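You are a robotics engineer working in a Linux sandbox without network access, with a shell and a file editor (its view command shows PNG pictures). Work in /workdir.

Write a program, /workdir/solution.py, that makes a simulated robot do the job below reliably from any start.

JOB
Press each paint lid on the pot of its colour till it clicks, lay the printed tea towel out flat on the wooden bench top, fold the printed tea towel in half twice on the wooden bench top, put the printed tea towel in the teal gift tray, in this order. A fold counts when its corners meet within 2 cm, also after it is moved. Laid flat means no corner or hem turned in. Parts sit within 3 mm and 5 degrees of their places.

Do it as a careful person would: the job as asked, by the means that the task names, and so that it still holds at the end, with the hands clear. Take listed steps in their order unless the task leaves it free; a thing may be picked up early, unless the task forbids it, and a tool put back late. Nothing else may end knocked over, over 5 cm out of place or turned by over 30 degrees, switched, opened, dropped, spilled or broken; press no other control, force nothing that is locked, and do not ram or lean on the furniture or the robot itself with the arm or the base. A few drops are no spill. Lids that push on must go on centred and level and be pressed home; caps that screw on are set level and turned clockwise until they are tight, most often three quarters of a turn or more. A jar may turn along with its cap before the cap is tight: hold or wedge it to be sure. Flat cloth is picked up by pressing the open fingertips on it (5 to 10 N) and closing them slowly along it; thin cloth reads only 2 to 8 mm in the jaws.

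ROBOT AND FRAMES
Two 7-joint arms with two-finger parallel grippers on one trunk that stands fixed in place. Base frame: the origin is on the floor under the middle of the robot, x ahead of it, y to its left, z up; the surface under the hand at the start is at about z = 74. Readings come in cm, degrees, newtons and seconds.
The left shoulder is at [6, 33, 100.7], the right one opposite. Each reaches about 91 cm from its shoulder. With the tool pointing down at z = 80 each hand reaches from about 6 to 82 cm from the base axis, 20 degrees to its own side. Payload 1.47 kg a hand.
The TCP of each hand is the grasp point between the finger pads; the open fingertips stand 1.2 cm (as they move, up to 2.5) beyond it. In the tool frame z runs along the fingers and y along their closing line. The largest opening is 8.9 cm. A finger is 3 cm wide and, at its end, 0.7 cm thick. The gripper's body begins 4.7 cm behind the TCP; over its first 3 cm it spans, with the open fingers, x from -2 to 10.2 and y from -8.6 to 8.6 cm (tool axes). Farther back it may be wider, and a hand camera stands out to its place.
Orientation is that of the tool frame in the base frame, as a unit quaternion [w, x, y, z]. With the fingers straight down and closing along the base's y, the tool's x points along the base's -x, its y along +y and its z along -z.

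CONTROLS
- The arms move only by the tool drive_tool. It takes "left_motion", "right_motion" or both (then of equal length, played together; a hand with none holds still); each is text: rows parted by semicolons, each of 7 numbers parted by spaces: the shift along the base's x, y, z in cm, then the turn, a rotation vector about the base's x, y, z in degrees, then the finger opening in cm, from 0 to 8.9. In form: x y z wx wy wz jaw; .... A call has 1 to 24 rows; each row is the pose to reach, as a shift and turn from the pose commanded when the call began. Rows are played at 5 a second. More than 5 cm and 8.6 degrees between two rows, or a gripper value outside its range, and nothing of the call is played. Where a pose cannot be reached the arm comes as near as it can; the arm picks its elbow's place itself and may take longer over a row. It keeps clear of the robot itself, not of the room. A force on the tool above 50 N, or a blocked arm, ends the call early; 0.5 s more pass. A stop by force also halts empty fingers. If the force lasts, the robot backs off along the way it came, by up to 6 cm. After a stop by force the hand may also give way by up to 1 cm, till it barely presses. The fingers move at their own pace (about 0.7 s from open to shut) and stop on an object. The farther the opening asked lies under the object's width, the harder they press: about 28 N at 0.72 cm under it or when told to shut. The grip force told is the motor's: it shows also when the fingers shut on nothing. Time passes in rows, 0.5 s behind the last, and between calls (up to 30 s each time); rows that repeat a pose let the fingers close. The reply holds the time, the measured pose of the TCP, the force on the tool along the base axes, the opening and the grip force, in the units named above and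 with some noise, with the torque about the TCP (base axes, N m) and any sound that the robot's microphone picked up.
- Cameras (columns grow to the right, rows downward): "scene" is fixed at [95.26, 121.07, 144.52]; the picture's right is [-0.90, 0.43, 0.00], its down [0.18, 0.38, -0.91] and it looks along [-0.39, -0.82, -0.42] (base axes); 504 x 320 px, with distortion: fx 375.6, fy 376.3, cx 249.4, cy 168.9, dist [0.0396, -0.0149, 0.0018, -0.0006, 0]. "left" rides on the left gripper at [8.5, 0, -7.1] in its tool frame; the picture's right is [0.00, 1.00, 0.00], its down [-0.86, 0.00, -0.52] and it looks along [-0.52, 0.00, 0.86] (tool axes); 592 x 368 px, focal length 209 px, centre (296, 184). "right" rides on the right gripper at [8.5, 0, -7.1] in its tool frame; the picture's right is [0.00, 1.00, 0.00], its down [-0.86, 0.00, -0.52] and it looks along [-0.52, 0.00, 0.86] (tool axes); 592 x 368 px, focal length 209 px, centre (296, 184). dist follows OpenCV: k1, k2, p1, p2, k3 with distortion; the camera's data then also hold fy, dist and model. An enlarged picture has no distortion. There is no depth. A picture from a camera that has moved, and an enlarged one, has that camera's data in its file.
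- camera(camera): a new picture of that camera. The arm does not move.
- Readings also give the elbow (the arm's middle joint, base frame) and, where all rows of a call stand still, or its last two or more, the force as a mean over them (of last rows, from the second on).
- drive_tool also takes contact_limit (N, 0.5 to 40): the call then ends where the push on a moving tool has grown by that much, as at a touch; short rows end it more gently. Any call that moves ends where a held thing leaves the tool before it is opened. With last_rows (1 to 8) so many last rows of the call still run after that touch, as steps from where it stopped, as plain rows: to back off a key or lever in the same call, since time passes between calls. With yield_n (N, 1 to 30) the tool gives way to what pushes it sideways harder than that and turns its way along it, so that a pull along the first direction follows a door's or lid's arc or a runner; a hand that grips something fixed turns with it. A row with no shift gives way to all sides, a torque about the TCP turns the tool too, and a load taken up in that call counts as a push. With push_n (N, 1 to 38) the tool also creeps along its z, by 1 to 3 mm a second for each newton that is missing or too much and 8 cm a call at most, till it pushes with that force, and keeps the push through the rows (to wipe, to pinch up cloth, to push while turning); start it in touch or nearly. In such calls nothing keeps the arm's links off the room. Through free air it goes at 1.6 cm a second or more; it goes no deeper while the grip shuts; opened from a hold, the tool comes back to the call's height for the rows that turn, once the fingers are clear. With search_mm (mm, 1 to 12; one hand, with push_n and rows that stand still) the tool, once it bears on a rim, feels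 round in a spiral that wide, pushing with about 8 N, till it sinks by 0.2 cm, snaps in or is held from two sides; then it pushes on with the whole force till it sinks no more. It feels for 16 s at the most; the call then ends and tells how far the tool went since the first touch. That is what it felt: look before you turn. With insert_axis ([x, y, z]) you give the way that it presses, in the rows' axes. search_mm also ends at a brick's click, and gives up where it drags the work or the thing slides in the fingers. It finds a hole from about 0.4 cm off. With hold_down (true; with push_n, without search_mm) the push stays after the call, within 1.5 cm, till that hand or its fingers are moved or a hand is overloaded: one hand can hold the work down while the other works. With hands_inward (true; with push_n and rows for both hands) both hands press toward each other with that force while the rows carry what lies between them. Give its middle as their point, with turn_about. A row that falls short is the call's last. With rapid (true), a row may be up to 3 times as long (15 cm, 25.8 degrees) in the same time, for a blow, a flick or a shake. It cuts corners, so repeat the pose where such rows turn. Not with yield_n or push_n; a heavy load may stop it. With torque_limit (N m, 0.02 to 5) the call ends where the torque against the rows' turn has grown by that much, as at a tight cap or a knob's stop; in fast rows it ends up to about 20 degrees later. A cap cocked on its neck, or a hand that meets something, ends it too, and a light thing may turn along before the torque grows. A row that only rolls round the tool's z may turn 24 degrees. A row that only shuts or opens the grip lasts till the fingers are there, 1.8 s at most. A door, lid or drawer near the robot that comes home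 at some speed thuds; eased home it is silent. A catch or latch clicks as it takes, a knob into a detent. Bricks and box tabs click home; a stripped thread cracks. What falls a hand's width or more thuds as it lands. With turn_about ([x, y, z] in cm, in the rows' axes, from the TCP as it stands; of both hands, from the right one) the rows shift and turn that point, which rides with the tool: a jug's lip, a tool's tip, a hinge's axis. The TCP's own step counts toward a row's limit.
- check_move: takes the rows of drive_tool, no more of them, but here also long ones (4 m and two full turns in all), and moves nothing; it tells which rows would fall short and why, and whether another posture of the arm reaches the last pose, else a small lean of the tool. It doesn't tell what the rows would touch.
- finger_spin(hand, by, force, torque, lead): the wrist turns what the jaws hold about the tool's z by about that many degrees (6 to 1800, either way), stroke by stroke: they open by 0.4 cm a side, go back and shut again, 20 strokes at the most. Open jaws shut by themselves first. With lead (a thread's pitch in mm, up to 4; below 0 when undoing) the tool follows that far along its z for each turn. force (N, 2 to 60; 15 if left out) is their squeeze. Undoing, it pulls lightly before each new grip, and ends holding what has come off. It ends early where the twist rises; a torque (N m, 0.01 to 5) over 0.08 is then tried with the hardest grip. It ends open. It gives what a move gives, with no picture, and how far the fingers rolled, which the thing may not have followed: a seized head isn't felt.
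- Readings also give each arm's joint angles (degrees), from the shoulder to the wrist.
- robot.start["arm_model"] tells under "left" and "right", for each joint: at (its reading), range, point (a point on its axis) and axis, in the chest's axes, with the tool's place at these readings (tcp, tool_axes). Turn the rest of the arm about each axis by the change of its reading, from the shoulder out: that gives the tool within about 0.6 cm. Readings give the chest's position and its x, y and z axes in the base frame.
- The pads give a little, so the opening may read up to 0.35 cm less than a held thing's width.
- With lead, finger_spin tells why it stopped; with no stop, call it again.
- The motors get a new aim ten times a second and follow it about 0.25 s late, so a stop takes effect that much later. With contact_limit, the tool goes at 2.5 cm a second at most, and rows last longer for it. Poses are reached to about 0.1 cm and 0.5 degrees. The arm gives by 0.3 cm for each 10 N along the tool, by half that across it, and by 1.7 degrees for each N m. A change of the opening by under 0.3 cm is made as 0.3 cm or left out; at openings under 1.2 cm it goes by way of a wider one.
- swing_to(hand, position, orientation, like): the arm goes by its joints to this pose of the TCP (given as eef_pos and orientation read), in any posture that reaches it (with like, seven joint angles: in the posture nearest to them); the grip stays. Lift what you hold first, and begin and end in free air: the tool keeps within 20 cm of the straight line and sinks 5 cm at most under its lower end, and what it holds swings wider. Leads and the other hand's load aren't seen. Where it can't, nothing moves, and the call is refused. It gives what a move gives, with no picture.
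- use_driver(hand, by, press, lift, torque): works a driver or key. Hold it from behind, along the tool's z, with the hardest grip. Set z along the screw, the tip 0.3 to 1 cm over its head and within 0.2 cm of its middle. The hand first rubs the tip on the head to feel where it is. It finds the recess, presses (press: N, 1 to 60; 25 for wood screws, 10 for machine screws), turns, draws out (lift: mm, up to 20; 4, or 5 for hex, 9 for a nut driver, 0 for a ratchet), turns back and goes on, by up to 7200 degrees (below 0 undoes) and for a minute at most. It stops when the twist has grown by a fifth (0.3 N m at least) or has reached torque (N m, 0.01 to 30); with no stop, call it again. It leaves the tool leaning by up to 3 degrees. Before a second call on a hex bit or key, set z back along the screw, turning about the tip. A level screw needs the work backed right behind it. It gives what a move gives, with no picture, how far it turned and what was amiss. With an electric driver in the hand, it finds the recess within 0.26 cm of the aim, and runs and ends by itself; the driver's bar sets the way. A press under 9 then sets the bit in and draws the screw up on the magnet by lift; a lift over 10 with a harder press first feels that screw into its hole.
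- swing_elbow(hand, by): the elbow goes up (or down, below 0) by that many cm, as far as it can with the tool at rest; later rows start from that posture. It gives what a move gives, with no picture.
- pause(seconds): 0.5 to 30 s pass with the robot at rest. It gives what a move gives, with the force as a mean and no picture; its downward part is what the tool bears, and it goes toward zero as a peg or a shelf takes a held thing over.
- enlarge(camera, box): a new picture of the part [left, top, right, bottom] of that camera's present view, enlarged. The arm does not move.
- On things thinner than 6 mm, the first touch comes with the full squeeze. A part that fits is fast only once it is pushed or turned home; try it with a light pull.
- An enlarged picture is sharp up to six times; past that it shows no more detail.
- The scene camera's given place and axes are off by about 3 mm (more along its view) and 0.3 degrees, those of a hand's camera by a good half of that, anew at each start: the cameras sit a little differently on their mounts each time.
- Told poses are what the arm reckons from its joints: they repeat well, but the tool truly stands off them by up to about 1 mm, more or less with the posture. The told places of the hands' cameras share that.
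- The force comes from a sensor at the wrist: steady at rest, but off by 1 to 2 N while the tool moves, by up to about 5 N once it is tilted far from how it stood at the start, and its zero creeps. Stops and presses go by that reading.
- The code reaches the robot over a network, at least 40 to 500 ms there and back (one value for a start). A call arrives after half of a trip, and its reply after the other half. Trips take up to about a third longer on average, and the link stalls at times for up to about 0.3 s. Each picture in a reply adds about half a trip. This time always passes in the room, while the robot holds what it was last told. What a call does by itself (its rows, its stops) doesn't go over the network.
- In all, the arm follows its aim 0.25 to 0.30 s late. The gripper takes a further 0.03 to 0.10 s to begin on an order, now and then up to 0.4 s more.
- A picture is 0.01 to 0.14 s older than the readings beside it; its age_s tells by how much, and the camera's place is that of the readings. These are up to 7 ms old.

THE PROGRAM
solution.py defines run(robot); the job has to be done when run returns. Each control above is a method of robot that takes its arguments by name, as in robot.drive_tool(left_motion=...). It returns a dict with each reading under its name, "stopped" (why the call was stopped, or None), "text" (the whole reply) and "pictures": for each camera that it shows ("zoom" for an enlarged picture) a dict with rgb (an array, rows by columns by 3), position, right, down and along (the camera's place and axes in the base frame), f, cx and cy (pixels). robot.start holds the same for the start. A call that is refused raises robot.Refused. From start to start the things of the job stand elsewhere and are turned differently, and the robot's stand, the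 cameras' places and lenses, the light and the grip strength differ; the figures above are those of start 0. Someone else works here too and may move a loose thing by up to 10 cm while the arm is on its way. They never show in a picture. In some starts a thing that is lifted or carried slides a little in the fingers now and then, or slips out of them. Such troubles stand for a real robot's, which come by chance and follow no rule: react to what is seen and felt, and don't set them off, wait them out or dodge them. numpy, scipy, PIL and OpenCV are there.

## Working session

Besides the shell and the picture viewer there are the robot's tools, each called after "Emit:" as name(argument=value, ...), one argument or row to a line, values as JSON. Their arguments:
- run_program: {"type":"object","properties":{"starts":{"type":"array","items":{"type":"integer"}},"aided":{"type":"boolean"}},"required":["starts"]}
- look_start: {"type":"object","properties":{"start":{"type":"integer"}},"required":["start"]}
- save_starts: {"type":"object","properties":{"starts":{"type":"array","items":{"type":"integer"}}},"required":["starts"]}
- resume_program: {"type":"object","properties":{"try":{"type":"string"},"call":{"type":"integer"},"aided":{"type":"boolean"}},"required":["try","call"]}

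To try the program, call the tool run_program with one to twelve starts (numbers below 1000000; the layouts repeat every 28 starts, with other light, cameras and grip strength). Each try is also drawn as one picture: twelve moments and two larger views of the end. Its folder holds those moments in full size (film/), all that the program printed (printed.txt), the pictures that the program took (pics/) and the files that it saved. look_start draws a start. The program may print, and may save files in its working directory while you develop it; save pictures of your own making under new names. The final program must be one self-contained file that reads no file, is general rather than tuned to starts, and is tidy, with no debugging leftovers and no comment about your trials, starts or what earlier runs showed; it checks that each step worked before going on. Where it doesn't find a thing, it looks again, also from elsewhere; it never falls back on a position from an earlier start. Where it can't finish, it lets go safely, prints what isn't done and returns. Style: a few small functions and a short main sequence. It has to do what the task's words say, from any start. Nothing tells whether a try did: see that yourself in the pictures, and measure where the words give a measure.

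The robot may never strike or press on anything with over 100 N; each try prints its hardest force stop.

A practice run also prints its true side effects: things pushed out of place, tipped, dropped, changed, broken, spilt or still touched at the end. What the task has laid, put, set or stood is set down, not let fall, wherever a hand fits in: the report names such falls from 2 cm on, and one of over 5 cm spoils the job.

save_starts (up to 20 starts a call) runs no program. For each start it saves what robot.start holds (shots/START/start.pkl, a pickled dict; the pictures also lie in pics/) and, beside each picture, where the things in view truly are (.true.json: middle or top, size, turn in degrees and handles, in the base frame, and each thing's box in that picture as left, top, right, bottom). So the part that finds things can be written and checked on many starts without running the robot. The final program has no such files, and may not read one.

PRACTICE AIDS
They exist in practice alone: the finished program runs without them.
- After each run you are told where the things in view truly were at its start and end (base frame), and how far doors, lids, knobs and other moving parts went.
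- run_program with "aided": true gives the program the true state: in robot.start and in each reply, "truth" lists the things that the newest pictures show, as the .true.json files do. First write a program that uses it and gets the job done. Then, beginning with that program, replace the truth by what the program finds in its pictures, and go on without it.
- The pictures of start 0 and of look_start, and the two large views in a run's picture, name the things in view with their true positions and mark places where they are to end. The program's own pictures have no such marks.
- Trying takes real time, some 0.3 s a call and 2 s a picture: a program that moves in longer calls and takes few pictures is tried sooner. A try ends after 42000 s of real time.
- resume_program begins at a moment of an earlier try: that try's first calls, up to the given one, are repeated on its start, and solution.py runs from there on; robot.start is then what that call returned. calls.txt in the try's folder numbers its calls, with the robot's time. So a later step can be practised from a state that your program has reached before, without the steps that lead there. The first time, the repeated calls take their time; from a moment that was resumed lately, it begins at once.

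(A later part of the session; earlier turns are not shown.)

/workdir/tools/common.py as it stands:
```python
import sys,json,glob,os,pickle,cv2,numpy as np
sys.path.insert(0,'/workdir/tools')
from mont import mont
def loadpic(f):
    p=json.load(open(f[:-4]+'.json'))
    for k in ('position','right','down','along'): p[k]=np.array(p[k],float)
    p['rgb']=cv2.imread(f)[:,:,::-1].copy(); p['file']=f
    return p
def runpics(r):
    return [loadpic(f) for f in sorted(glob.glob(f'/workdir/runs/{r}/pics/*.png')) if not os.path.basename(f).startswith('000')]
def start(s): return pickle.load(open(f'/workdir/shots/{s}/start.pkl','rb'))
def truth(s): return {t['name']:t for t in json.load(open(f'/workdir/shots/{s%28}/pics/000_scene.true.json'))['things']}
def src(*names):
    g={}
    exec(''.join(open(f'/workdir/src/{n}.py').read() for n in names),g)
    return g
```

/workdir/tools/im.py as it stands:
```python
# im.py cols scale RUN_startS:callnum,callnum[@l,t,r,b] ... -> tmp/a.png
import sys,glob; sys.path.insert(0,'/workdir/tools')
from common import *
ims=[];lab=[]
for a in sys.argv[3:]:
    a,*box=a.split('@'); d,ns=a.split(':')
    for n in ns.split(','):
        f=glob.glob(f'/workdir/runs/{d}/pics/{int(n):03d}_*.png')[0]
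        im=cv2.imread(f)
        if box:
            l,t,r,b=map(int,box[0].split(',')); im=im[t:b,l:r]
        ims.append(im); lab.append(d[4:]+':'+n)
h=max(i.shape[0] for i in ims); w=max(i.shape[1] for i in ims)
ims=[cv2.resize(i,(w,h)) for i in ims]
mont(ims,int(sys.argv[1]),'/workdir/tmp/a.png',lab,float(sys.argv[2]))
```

View /workdir/tmp/a.png

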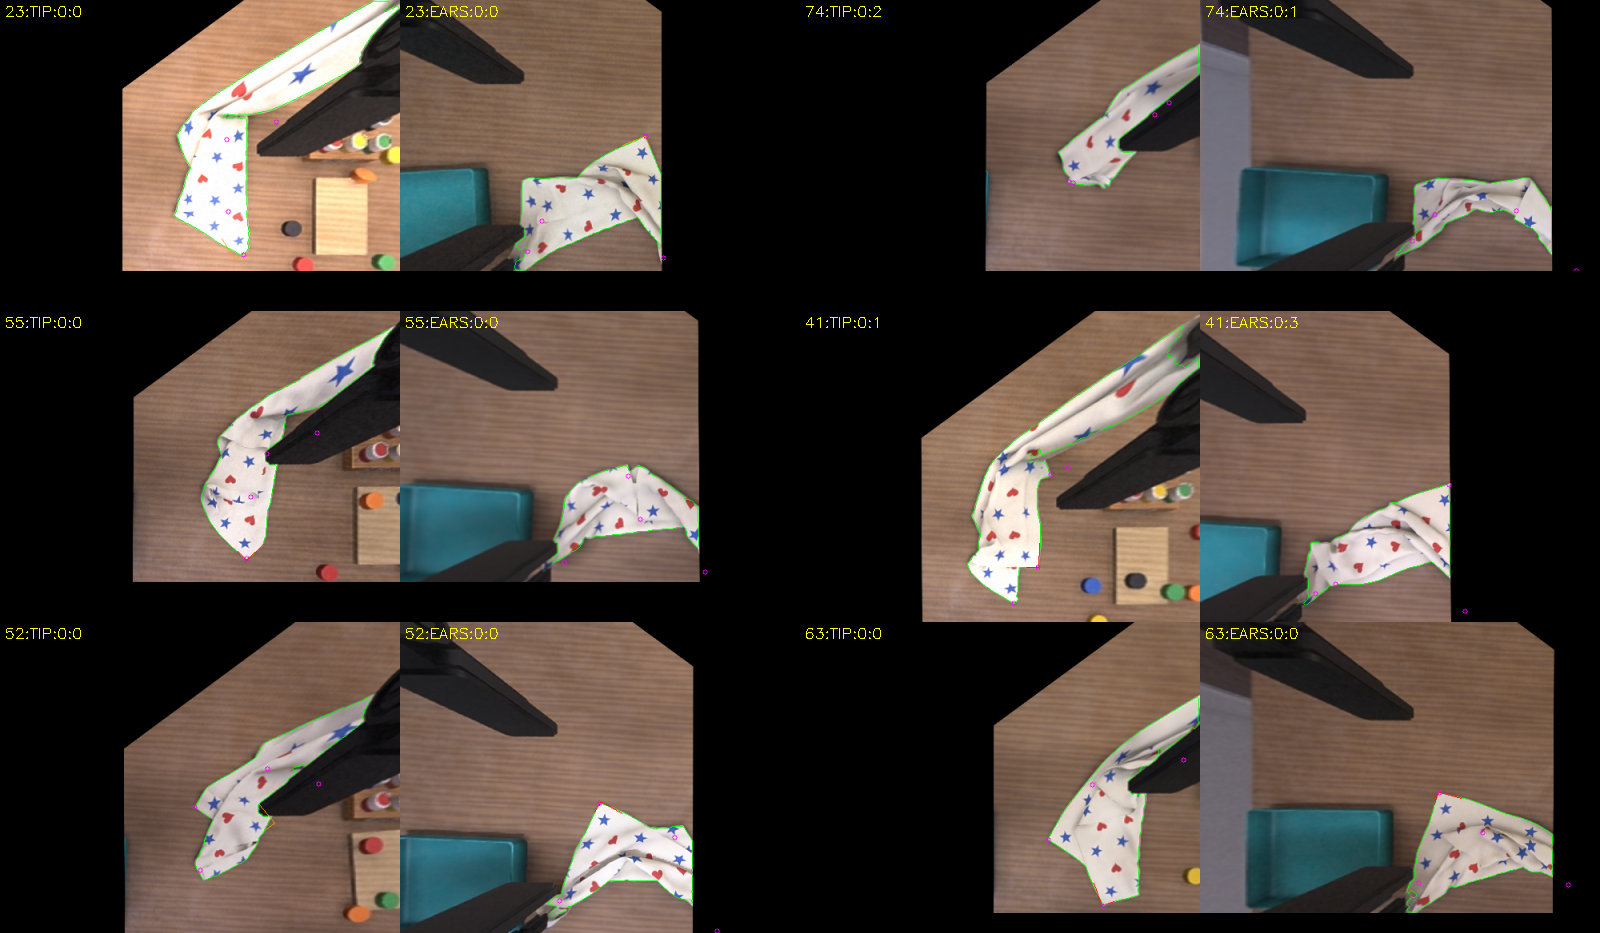

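```bash
cd /workdir; for s in 52 63 55 41; do ls runs/021_start$s/pics | grep png | tr '\n' ' '; echo; done; cat tools/stage.py
```

```text
000_left.png 000_right.png 000_scene.png 003_left.png 007_left.png 008_right.png 011_left.png 025_right.png 048_left.png 055_zoom.png 062_right.png 069_zoom.png 076_scene.png 078_scene.png 084_left.png 086_right.png 101_left.png 107_zoom.png 113_right.png 118_left.png 119_right.png 131_left.png 136_zoom.png 142_right.png 148_zoom.png 151_scene.png 153_scene.png 159_left.png 160_right.png 162_left.png 163_right.png 169_zoom.png 172_scene.png 178_left.png 179_right.png 181_left.png 182_right.png 188_zoom.png 191_left.png 192_right.png 196_left.png 197_right.png 198_zoom.png 199_zoom.png 201_right.png 208_left.png 213_zoom.png 215_scene.png 218_scene.png 220_left.png 223_left.png 225_left.png 226_right.png 236_zoom.png 237_zoom.png 240_scene.png 242_left.png 245_left.png 
000_left.png 000_right.png 000_scene.png 003_left.png 005_left.png 006_right.png 009_left.png 023_right.png 040_left.png 047_zoom.png 054_right.png 062_zoom.png 069_scene.png 071_scene.png 078_left.png 079_right.png 094_left.png 100_zoom.png 106_right.png 114_zoom.png 116_right.png 124_zoom.png 132_scene.png 134_scene.png 140_left.png 141_right.png 143_left.png 144_right.png 151_zoom.png 153_scene.png 160_left.png 161_right.png 173_left.png 179_zoom.png 185_right.png 
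000_left.png 000_right.png 000_scene.png 003_left.png 007_left.png 008_right.png 011_left.png 025_right.png 041_left.png 048_zoom.png 055_right.png 062_zoom.png 065_scene.png 067_scene.png 074_left.png 075_right.png 089_left.png 096_zoom.png 102_right.png 109_zoom.png 115_scene.png 117_scene.png 123_left.png 124_right.png 126_left.png 127_right.png 134_zoom.png 136_scene.png 142_left.png 143_right.png 145_left.png 146_right.png 153_zoom.png 155_left.png 156_right.png 161_left.png 162_right.png 163_zoom.png 164_zoom.png 166_right.png 174_left.png 180_zoom.png 182_scene.png 185_scene.png 187_left.png 190_left.png 192_left.png 193_right.png 203_zoom.png 204_zoom.png 207_scene.png 209_left.png 212_left.png 
000_left.png 000_right.png 000_scene.png 003_left.png 007_left.png 008_right.png 011_left.png 025_right.png 039_left.png 046_zoom.png 052_right.png 059_zoom.png 061_right.png 067_zoom.png 070_right.png 076_zoom.png 084_scene.png 086_scene.png 092_left.png 094_right.png 107_left.png 113_zoom.png 119_right.png 125_zoom.png 131_scene.png 133_scene.png 139_left.png 140_right.png 158_left.png 164_zoom.png 169_right.png 175_zoom.png 182_scene.png 184_scene.png 189_left.png 190_right.png 203_left.png 209_left.png 210_right.png 222_left.png 229_zoom.png 234_right.png 
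# stage.py RUN KEY cols scale [offset] [nth] : montage of the picture taken just before the log line starting with KEY
import sys,re; sys.path.insert(0,'/workdir/tools')
from common import *
def picbefore(d,key,off=0,nth=0):
    k=None;ks=[]
    for l in open(d+'/log.txt'):
        m=re.search(r'PIC (\d+)',l)
        if m: k=int(m.group(1))
        if l.startswith(key): ks.append(k)
    if len(ks)<=nth or not ks: return None
    ps=[p for p in sorted(glob.glob(d+'/pics/*.png')) if not os.path.basename(p).startswith('000')]
    return ps[ks[nth]+off]
if __name__=='__main__':
    run,key,cols,scale=sys.argv[1],sys.argv[2],int(sys.argv[3]),float(sys.argv[4])
    off=int(sys.argv[5]) if len(sys.argv)>5 else 0
    nth=int(sys.argv[6]) if len(sys.argv)>6 else 0
    fs=[];lab=[]
    for d in sorted(glob.glob(f'/workdir/runs/{run}_start*'),key=lambda d:int(d.split('start')[-1])):
        f=picbefore(d,key,off,nth)
        if f: fs.append(f); lab.append(d.split('start')[-1]+' '+os.path.basename(f))
    mont(fs,cols,'/workdir/tmp/a.png',lab,scale)
```

```bash
cd /workdir; python tools/im.py 3 0.88 021_start52:76,78@200,20,460,180 021_start52:86 021_start63:69,71@200,20,460,180 021_start63:79 021_start55:115,117@180,20,440,180 021_start55:124 021_start41:131,133@180,20,440,180 021_start41:140
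```

```text
(no output)
```

View /workdir/tmp/a.png

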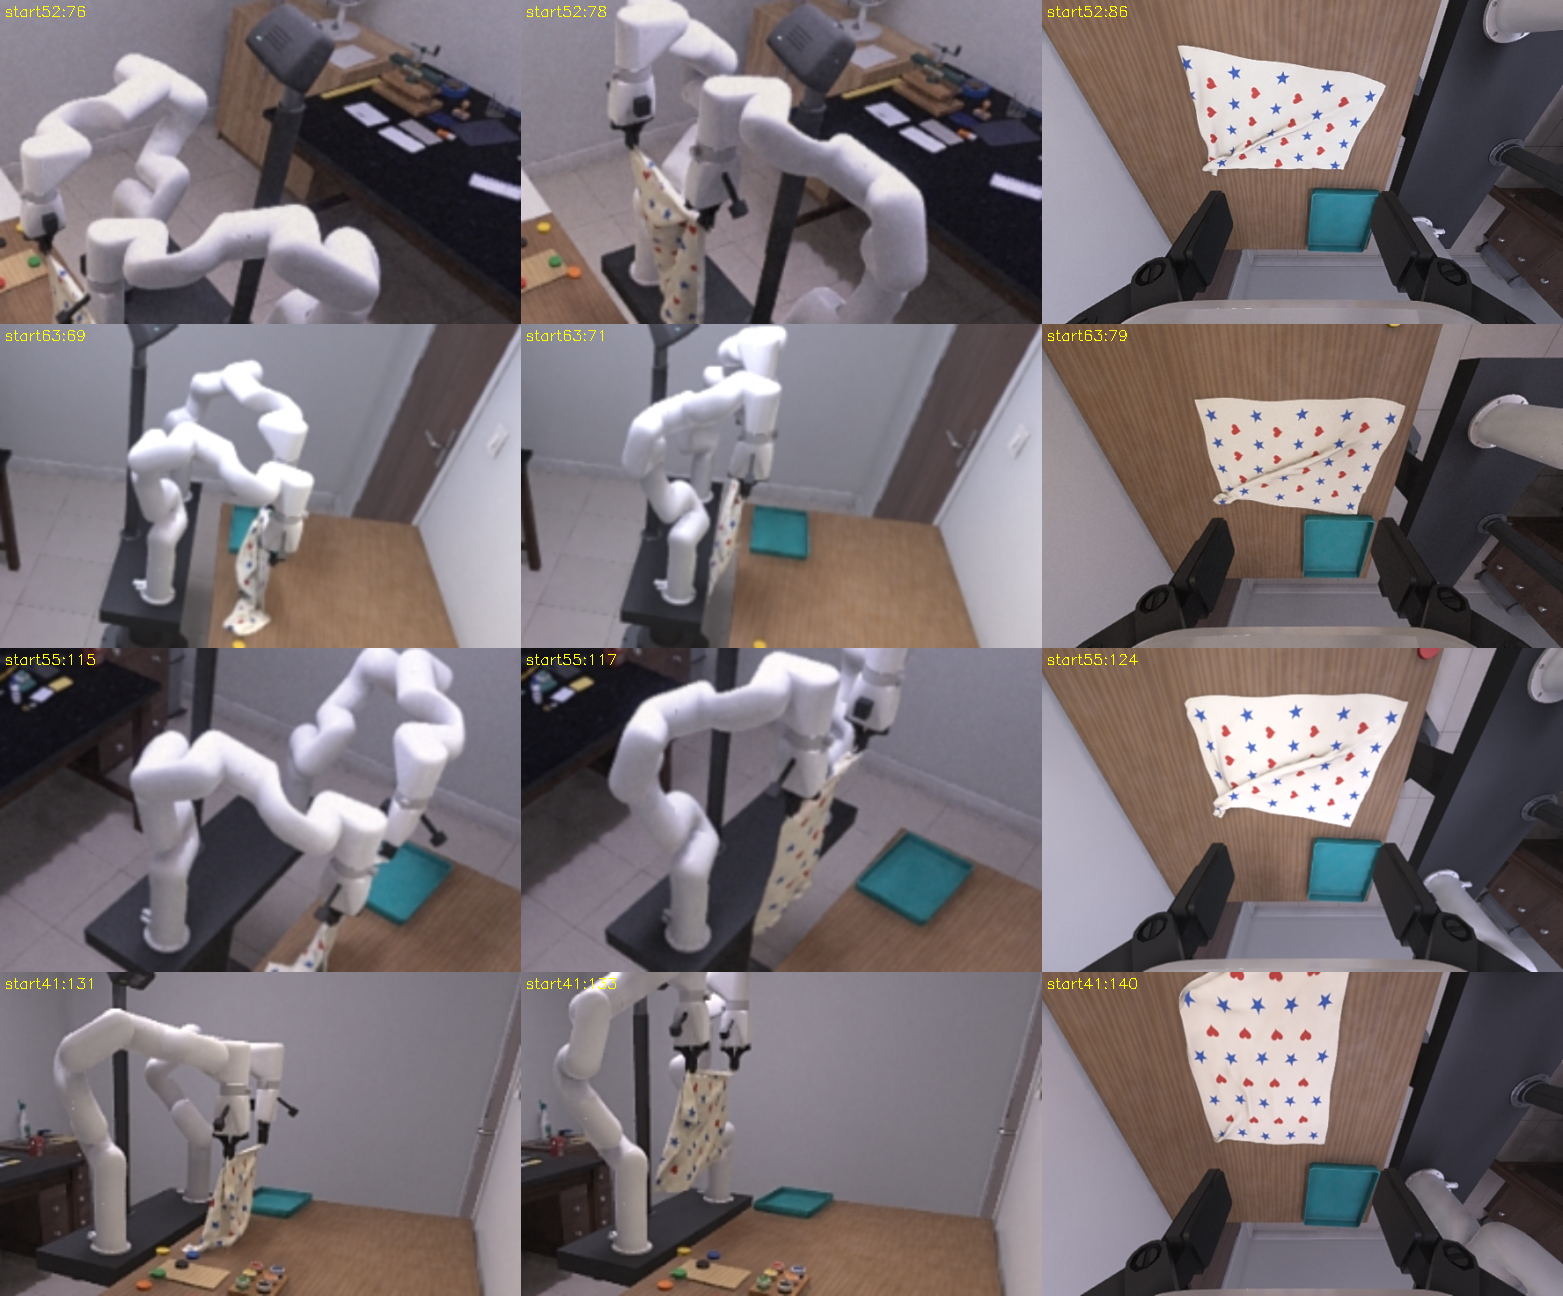

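```bash
cd /workdir
grep -h "^TAILS" runs/013_*/log.txt runs/021_*/log.txt | cut -c1-95; cat src/dry.py; cat tmp/t6.py; cat tools/fake.py | head -60
```

```text
TAILS 1 [59.4, 5.92] [59.4, -29.08] [57.8, 8.32] [59.5, -26.68] 32.0 TW [[57.1, 8.0, 75.6], [59
TAILS 2 [59.06, -17.0] [34.2, -17.0] [59.96, -17.3] [35.2, -20.0] 19.06 TW [[58.0, -8.5, 82.0],
TAILS 1 [56.0, 17.5] [56.0, -17.5] [54.3, 17.5] [55.4, -17.4] 32.0 TW [[55.0, -17.1, 75.6], [53
TAILS 2 [55.58, -17.0] [31.27, -17.0] [56.18, -17.1] [31.97, -16.9] 18.51 TW [[56.5, -16.6, 74.
TAILS 1 [56.0, -5.08] [56.0, -40.08] [54.5, -4.88] [54.2, -39.48] 32.0 TW [[47.5, -39.8, 81.0],
TAILS 2 [54.5, -21.11] [31.48, -21.11] [55.8, -20.41] [32.48, -20.51] 17.21 TW [[56.4, -19.6, 7
TAILS 1 [56.0, 8.99] [56.0, -26.01] [54.7, 9.39] [56.1, -25.71] 32.0 TW [[47.5, 8.6, 81.0], [47
TAILS 2 [55.51, -17.0] [32.17, -17.0] [56.91, -16.5] [32.57, -18.0] 17.54 TW [[56.3, -8.2, 82.7
TAILS 1 [56.0, 6.82] [56.0, -28.18] [56.0, 5.52] [55.7, -29.88] 32.0 TW [[54.8, -29.6, 75.5], [
TAILS 2 [56.63, -17.0] [31.4, -17.0] [57.33, -18.5] [32.5, -18.2] 19.43 TW [[57.2, -18.1, 74.8]
TAILS 1 [59.2, 16.1] [59.2, -18.9] [58.0, 16.3] [58.6, -18.1] 32.0 TW [[50.7, -18.3, 80.9], [50
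TAILS 2 [58.08, -17.0] [34.57, -17.0] [58.08, -17.7] [34.3, -17.5] 17.71 TW [[58.5, -17.4, 75.9
TAILS 1 [59.6, 5.35] [59.6, -29.65] [58.3, 5.65] [57.6, -29.05] 32.0 TW [[51.1, -29.7, 81.0], [
TAILS 2 [58.66, -17.0] [34.05, -17.0] [54.66, -18.4] [31.7, -17.2] 18.81 TW [[55.4, -18.3, 75.9
TAILS 1 [56.0, 2.99] [56.0, -32.01] [54.6, 3.69] [55.2, -31.21] 32.0 TW [[47.4, -31.5, 81.1], [
TAILS 2 [54.89, -17.0] [31.01, -17.0] [53.49, -16.9] [29.0, -16.8] 18.08 TW [[53.8, -16.5, 75.5
TAILS 1 [59.2, 15.84] [59.2, -19.16] [58.0, 17.04] [59.6, -16.77] 32.0 TW [[50.7, 15.9, 80.9], 
TAILS 1 [56.0, -10.16] [56.0, -45.16] [54.5, -8.67] [55.5, -43.39] 32.0 TW [[47.5, -44.9, 81.0]
TAILS 2 [55.19, -26.19] [30.79, -26.19] [56.29, -25.49] [31.6, -26.79] 18.6 TW [[56.4, -25.1, 7
TAILS [59.0, -2.27] [57.7, 13.83] [57.4, -20.97] TW (50.6 14.9 7.0) (50.6 -20.1 8.0) (56.7 -20.
TAILS [55.0, -17.57] [55.0, -1.97] [53.7, -35.57] TW (46.6 -35.0 8.3) (46.6 0.1 7.0) (55.1 -1.4
TAILS [55.0, 0.0] [54.2, 18.3] [54.9, -16.2] TW (46.6 -16.0 8.1) (46.6 17.6 6.9) (54.2 18.7 0.1
TAILS [55.0, -10.57] [54.1, 6.23] [54.6, -28.97] TW (54.1 -28.6 1.5) (53.3 6.2 1.6) (46.5 6.1 8
TAILS [60.0, -12.44] [58.7, 5.36] [59.2, -29.64] TW (58.8 -29.4 1.7) (58.0 5.4 1.4) (51.5 4.8 6
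TAILS [60.0, -11.5] [59.1, 6.6] [59.3, -27.6] TW (51.5 -28.8 8.6) (51.5 5.8 7.0) (59.0 6.2 0.3)
TAILS [55.2, -14.62] [54.7, 2.88] [54.4, -31.02] TW (46.7 -32.3 7.0) (46.8 2.9 6.9) (54.8 2.9 0
TAILS [55.0, -8.56] [54.7, 9.24] [54.7, -25.46] TW (46.5 -25.6 7.0) (46.6 8.8 6.8) (54.6 9.2 0.
TAILS [59.2, -1.46] [58.7, 16.74] [58.8, -17.86] TW (50.8 -18.5 7.9) (50.8 16.2 7.0) (58.7 16.6


TOP = 76.5
W = {}
_log = log
_init = Plan.__init__
Bot.width = lambda self, h: 0.4
zoom = lambda *a: None


def fake_look(self, cam, box=None):
    if cam == "scene":
        return None
    p = self.pose(cam); R = rotation(p)
    return dict(position=tcp(p) + R.apply([8.5, 0, -7.1]), right=R.apply([0, 1, 0]), down=R.apply([-.856, 0, -.517]), along=R.apply([-.517, 0, .856]), f=209, cx=296, cy=184, rgb=np.zeros((240, 592, 3), np.uint8))


Bot.look = fake_look


def paint(self, pic, z, low, high, cell):
    _init(self, pic, z, low, high, cell)
    xy = self.xy; rgb = self.rgb
    rgb[:] = 60
    rgb[xy[..., 0] > W["xn"]] = (140, 110, 88)
    rgb[(abs(xy - W["tray"]) < TRAY_SIZE / 2).all(-1)] = (20, 130, 140)
    o, u, v, a, b = W["towel"]
    q = (xy - o) @ np.array([u, v]).T
    m = (q > 0).all(-1) & (q < (a, b)).all(-1)
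    rgb[m] = 235
    rgb[m & (norm((q - STARS[0] + (5.33, 3.5)) % (10.67, 7) - (5.33, 3.5)) < 1.2)] = (50, 80, 190)
    rgb[m & (norm((q - HEARTS[0] + (5.33, 3.5)) % (10.67, 7) - (5.33, 3.5)) < 1.2) & (q[..., 1] > 3) & (q[..., 1] < 32)] = (200, 50, 50)
    rgb[~self.seen] = 0


Plan.__init__ = paint


def log(*a):
    _log(*a)
    b = W.get("bench"); k = str(a[0])
    if k.startswith("#") and b:
        _log("    elbows", b.bot.state["left_elbow"], b.bot.state["right_elbow"], b.bot.state["left_joint angles"], b.bot.state["right_joint angles"])
    if k == "PRESS":
        W["n"] += 1
        if W["n"] == 1:
            W["towel"] = vec(b.edge + 24, b.lane + 2), toward(25), toward(115), 33, 14
        if W["n"] == 2:
            W["towel"] = vec(b.edge + 16, b.lane - 5), toward(-20), toward(70), 33, 14
        if W["n"] == 3:
            s = 1 if START % 2 else -1
            W["towel"] = vec(b.edge + 7, min(b.lane + 10, 0) - 4), toward(-20 - 36 * s), toward(-20 + 54 * s), 30, 20
        if W["n"] == 4:
            W["towel"] = vec(max(b.edge + 4, 29) + 27, b.lane + 2), toward(234), toward(144), 30, 30
        if W["n"] == 5:
            W["towel"] = vec(max(b.edge + 4, 27), b.lane - 17.5), X, Y, 40, 35
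        if W["n"] == 6:
            W["towel"] = vec(max(b.edge + 3, 26), b.lane - 17.5), X, Y, 49, 36
        if W["n"] == 7:
            W["towel"] = vec(max(b.edge + 4, 31), np.clip(-16, b.lane, b.tray[1] - 34) - 17.5), X, Y, 24, 35
        if W["n"] == 9:
            W["towel"] = vec(b.edge + 4, min(b.lane + 6, b.tray[1] - 33) - 12), X, Y, 17.5, 24


def run(robot):
    try:
        bot = Bot(Spy(robot))
        W.update(xn=TRUTH["wooden bench top"]["top"][0] - 40, tray=vec(*TRUTH["towel tray"]["top"][:2]), n=0)
        W["towel"] = vec(*TRUTH["printed tea towel"]["centre"][:2]) - (10, 7), X, Y, 20, 14
        W["bench"] = bench = Bench(bot)
        log("BENCH", bench.edge, bench.lane, bench.tray, bench.tray_way)
        bot.go("right", pose((38, -46), 114, 340), pose((58, bench.lane - 36), 85, 180))
        pack_towel(bot, bench)
        log("DONE")
    except Exception:
        log(_tb.format_exc())

wood_colour = lambda pic: (np.log(145 / 93), np.log(93))
Scene.lies_flat = lambda self: self.area() > 1600
import sys; sys.path.insert(0,'tools')
from fake import *
g={}; exec(open('solution.py').read(),g)
g['run'](Fake(int(sys.argv[1])))
"""Kinematic stand-in for the robot: catches coding slips and row-limit refusals before a real try."""
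import sys; sys.path.insert(0,'/workdir/tools')
from common import *
from scipy.spatial.transform import Rotation as Rot
class Fake:
    class Refused(Exception): pass
    def __init__(s,k):
        s.start=start(k); s.start['truth']=list(truth(k).values()); s.st=dict(s.start); s.t=0
    def drive_tool(s,**kw):
        st=dict(s.st); lim=3 if kw.get('rapid') else 1
        for h in('left','right'):
            if h+'_motion' not in kw: continue
            rows=np.array([[float(v) for v in r.split()] for r in kw[h+'_motion'].split(';')])
            assert len(rows)<=24 and rows[:,6].min()>=0 and rows[:,6].max()<=8.9
            pr=np.zeros(7)
            for r in rows:
                assert np.linalg.norm(r[:3]-pr[:3])<=5*lim,(h,r,pr)
                assert np.degrees((Rot.from_rotvec(r[3:6],degrees=True)*Rot.from_rotvec(pr[3:6],degrees=True).inv()).magnitude())<=8.6*lim,(h,r,pr)
                j=list(st[h+'_joint angles']); j[6]+=(1 if h=='left' else -1)*(Rot.from_rotvec(r[3:6],degrees=True)*Rot.from_rotvec(pr[3:6],degrees=True).inv()).as_rotvec(degrees=True)[2]; st[h+'_joint angles']=j
                pr=r
            st[h+'_eef_pos']=list(np.array(st[h+'_eef_pos'])+pr[:3])
            w,x,y,z=st[h+'_orientation']; q=(Rot.from_rotvec(pr[3:6],degrees=True)*Rot.from_quat([x,y,z,w])).as_quat(); st[h+'_orientation']=[q[3],*q[:3]]
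            st[h+'_width']=max(pr[6],0.3)
        s.t+=len(rows)*.2+.8; st['time_s']=s.t; s.st=st
        return st
    def swing_elbow(s,**k): return s.st
    def _pic(s,camera):
        return dict(s.start['pictures'][camera])
    def camera(s,camera): return {'pictures':{camera:s._pic(camera)}}
    def enlarge(s,camera,box): return {'pictures':{'zoom':s._pic(camera)}}
```

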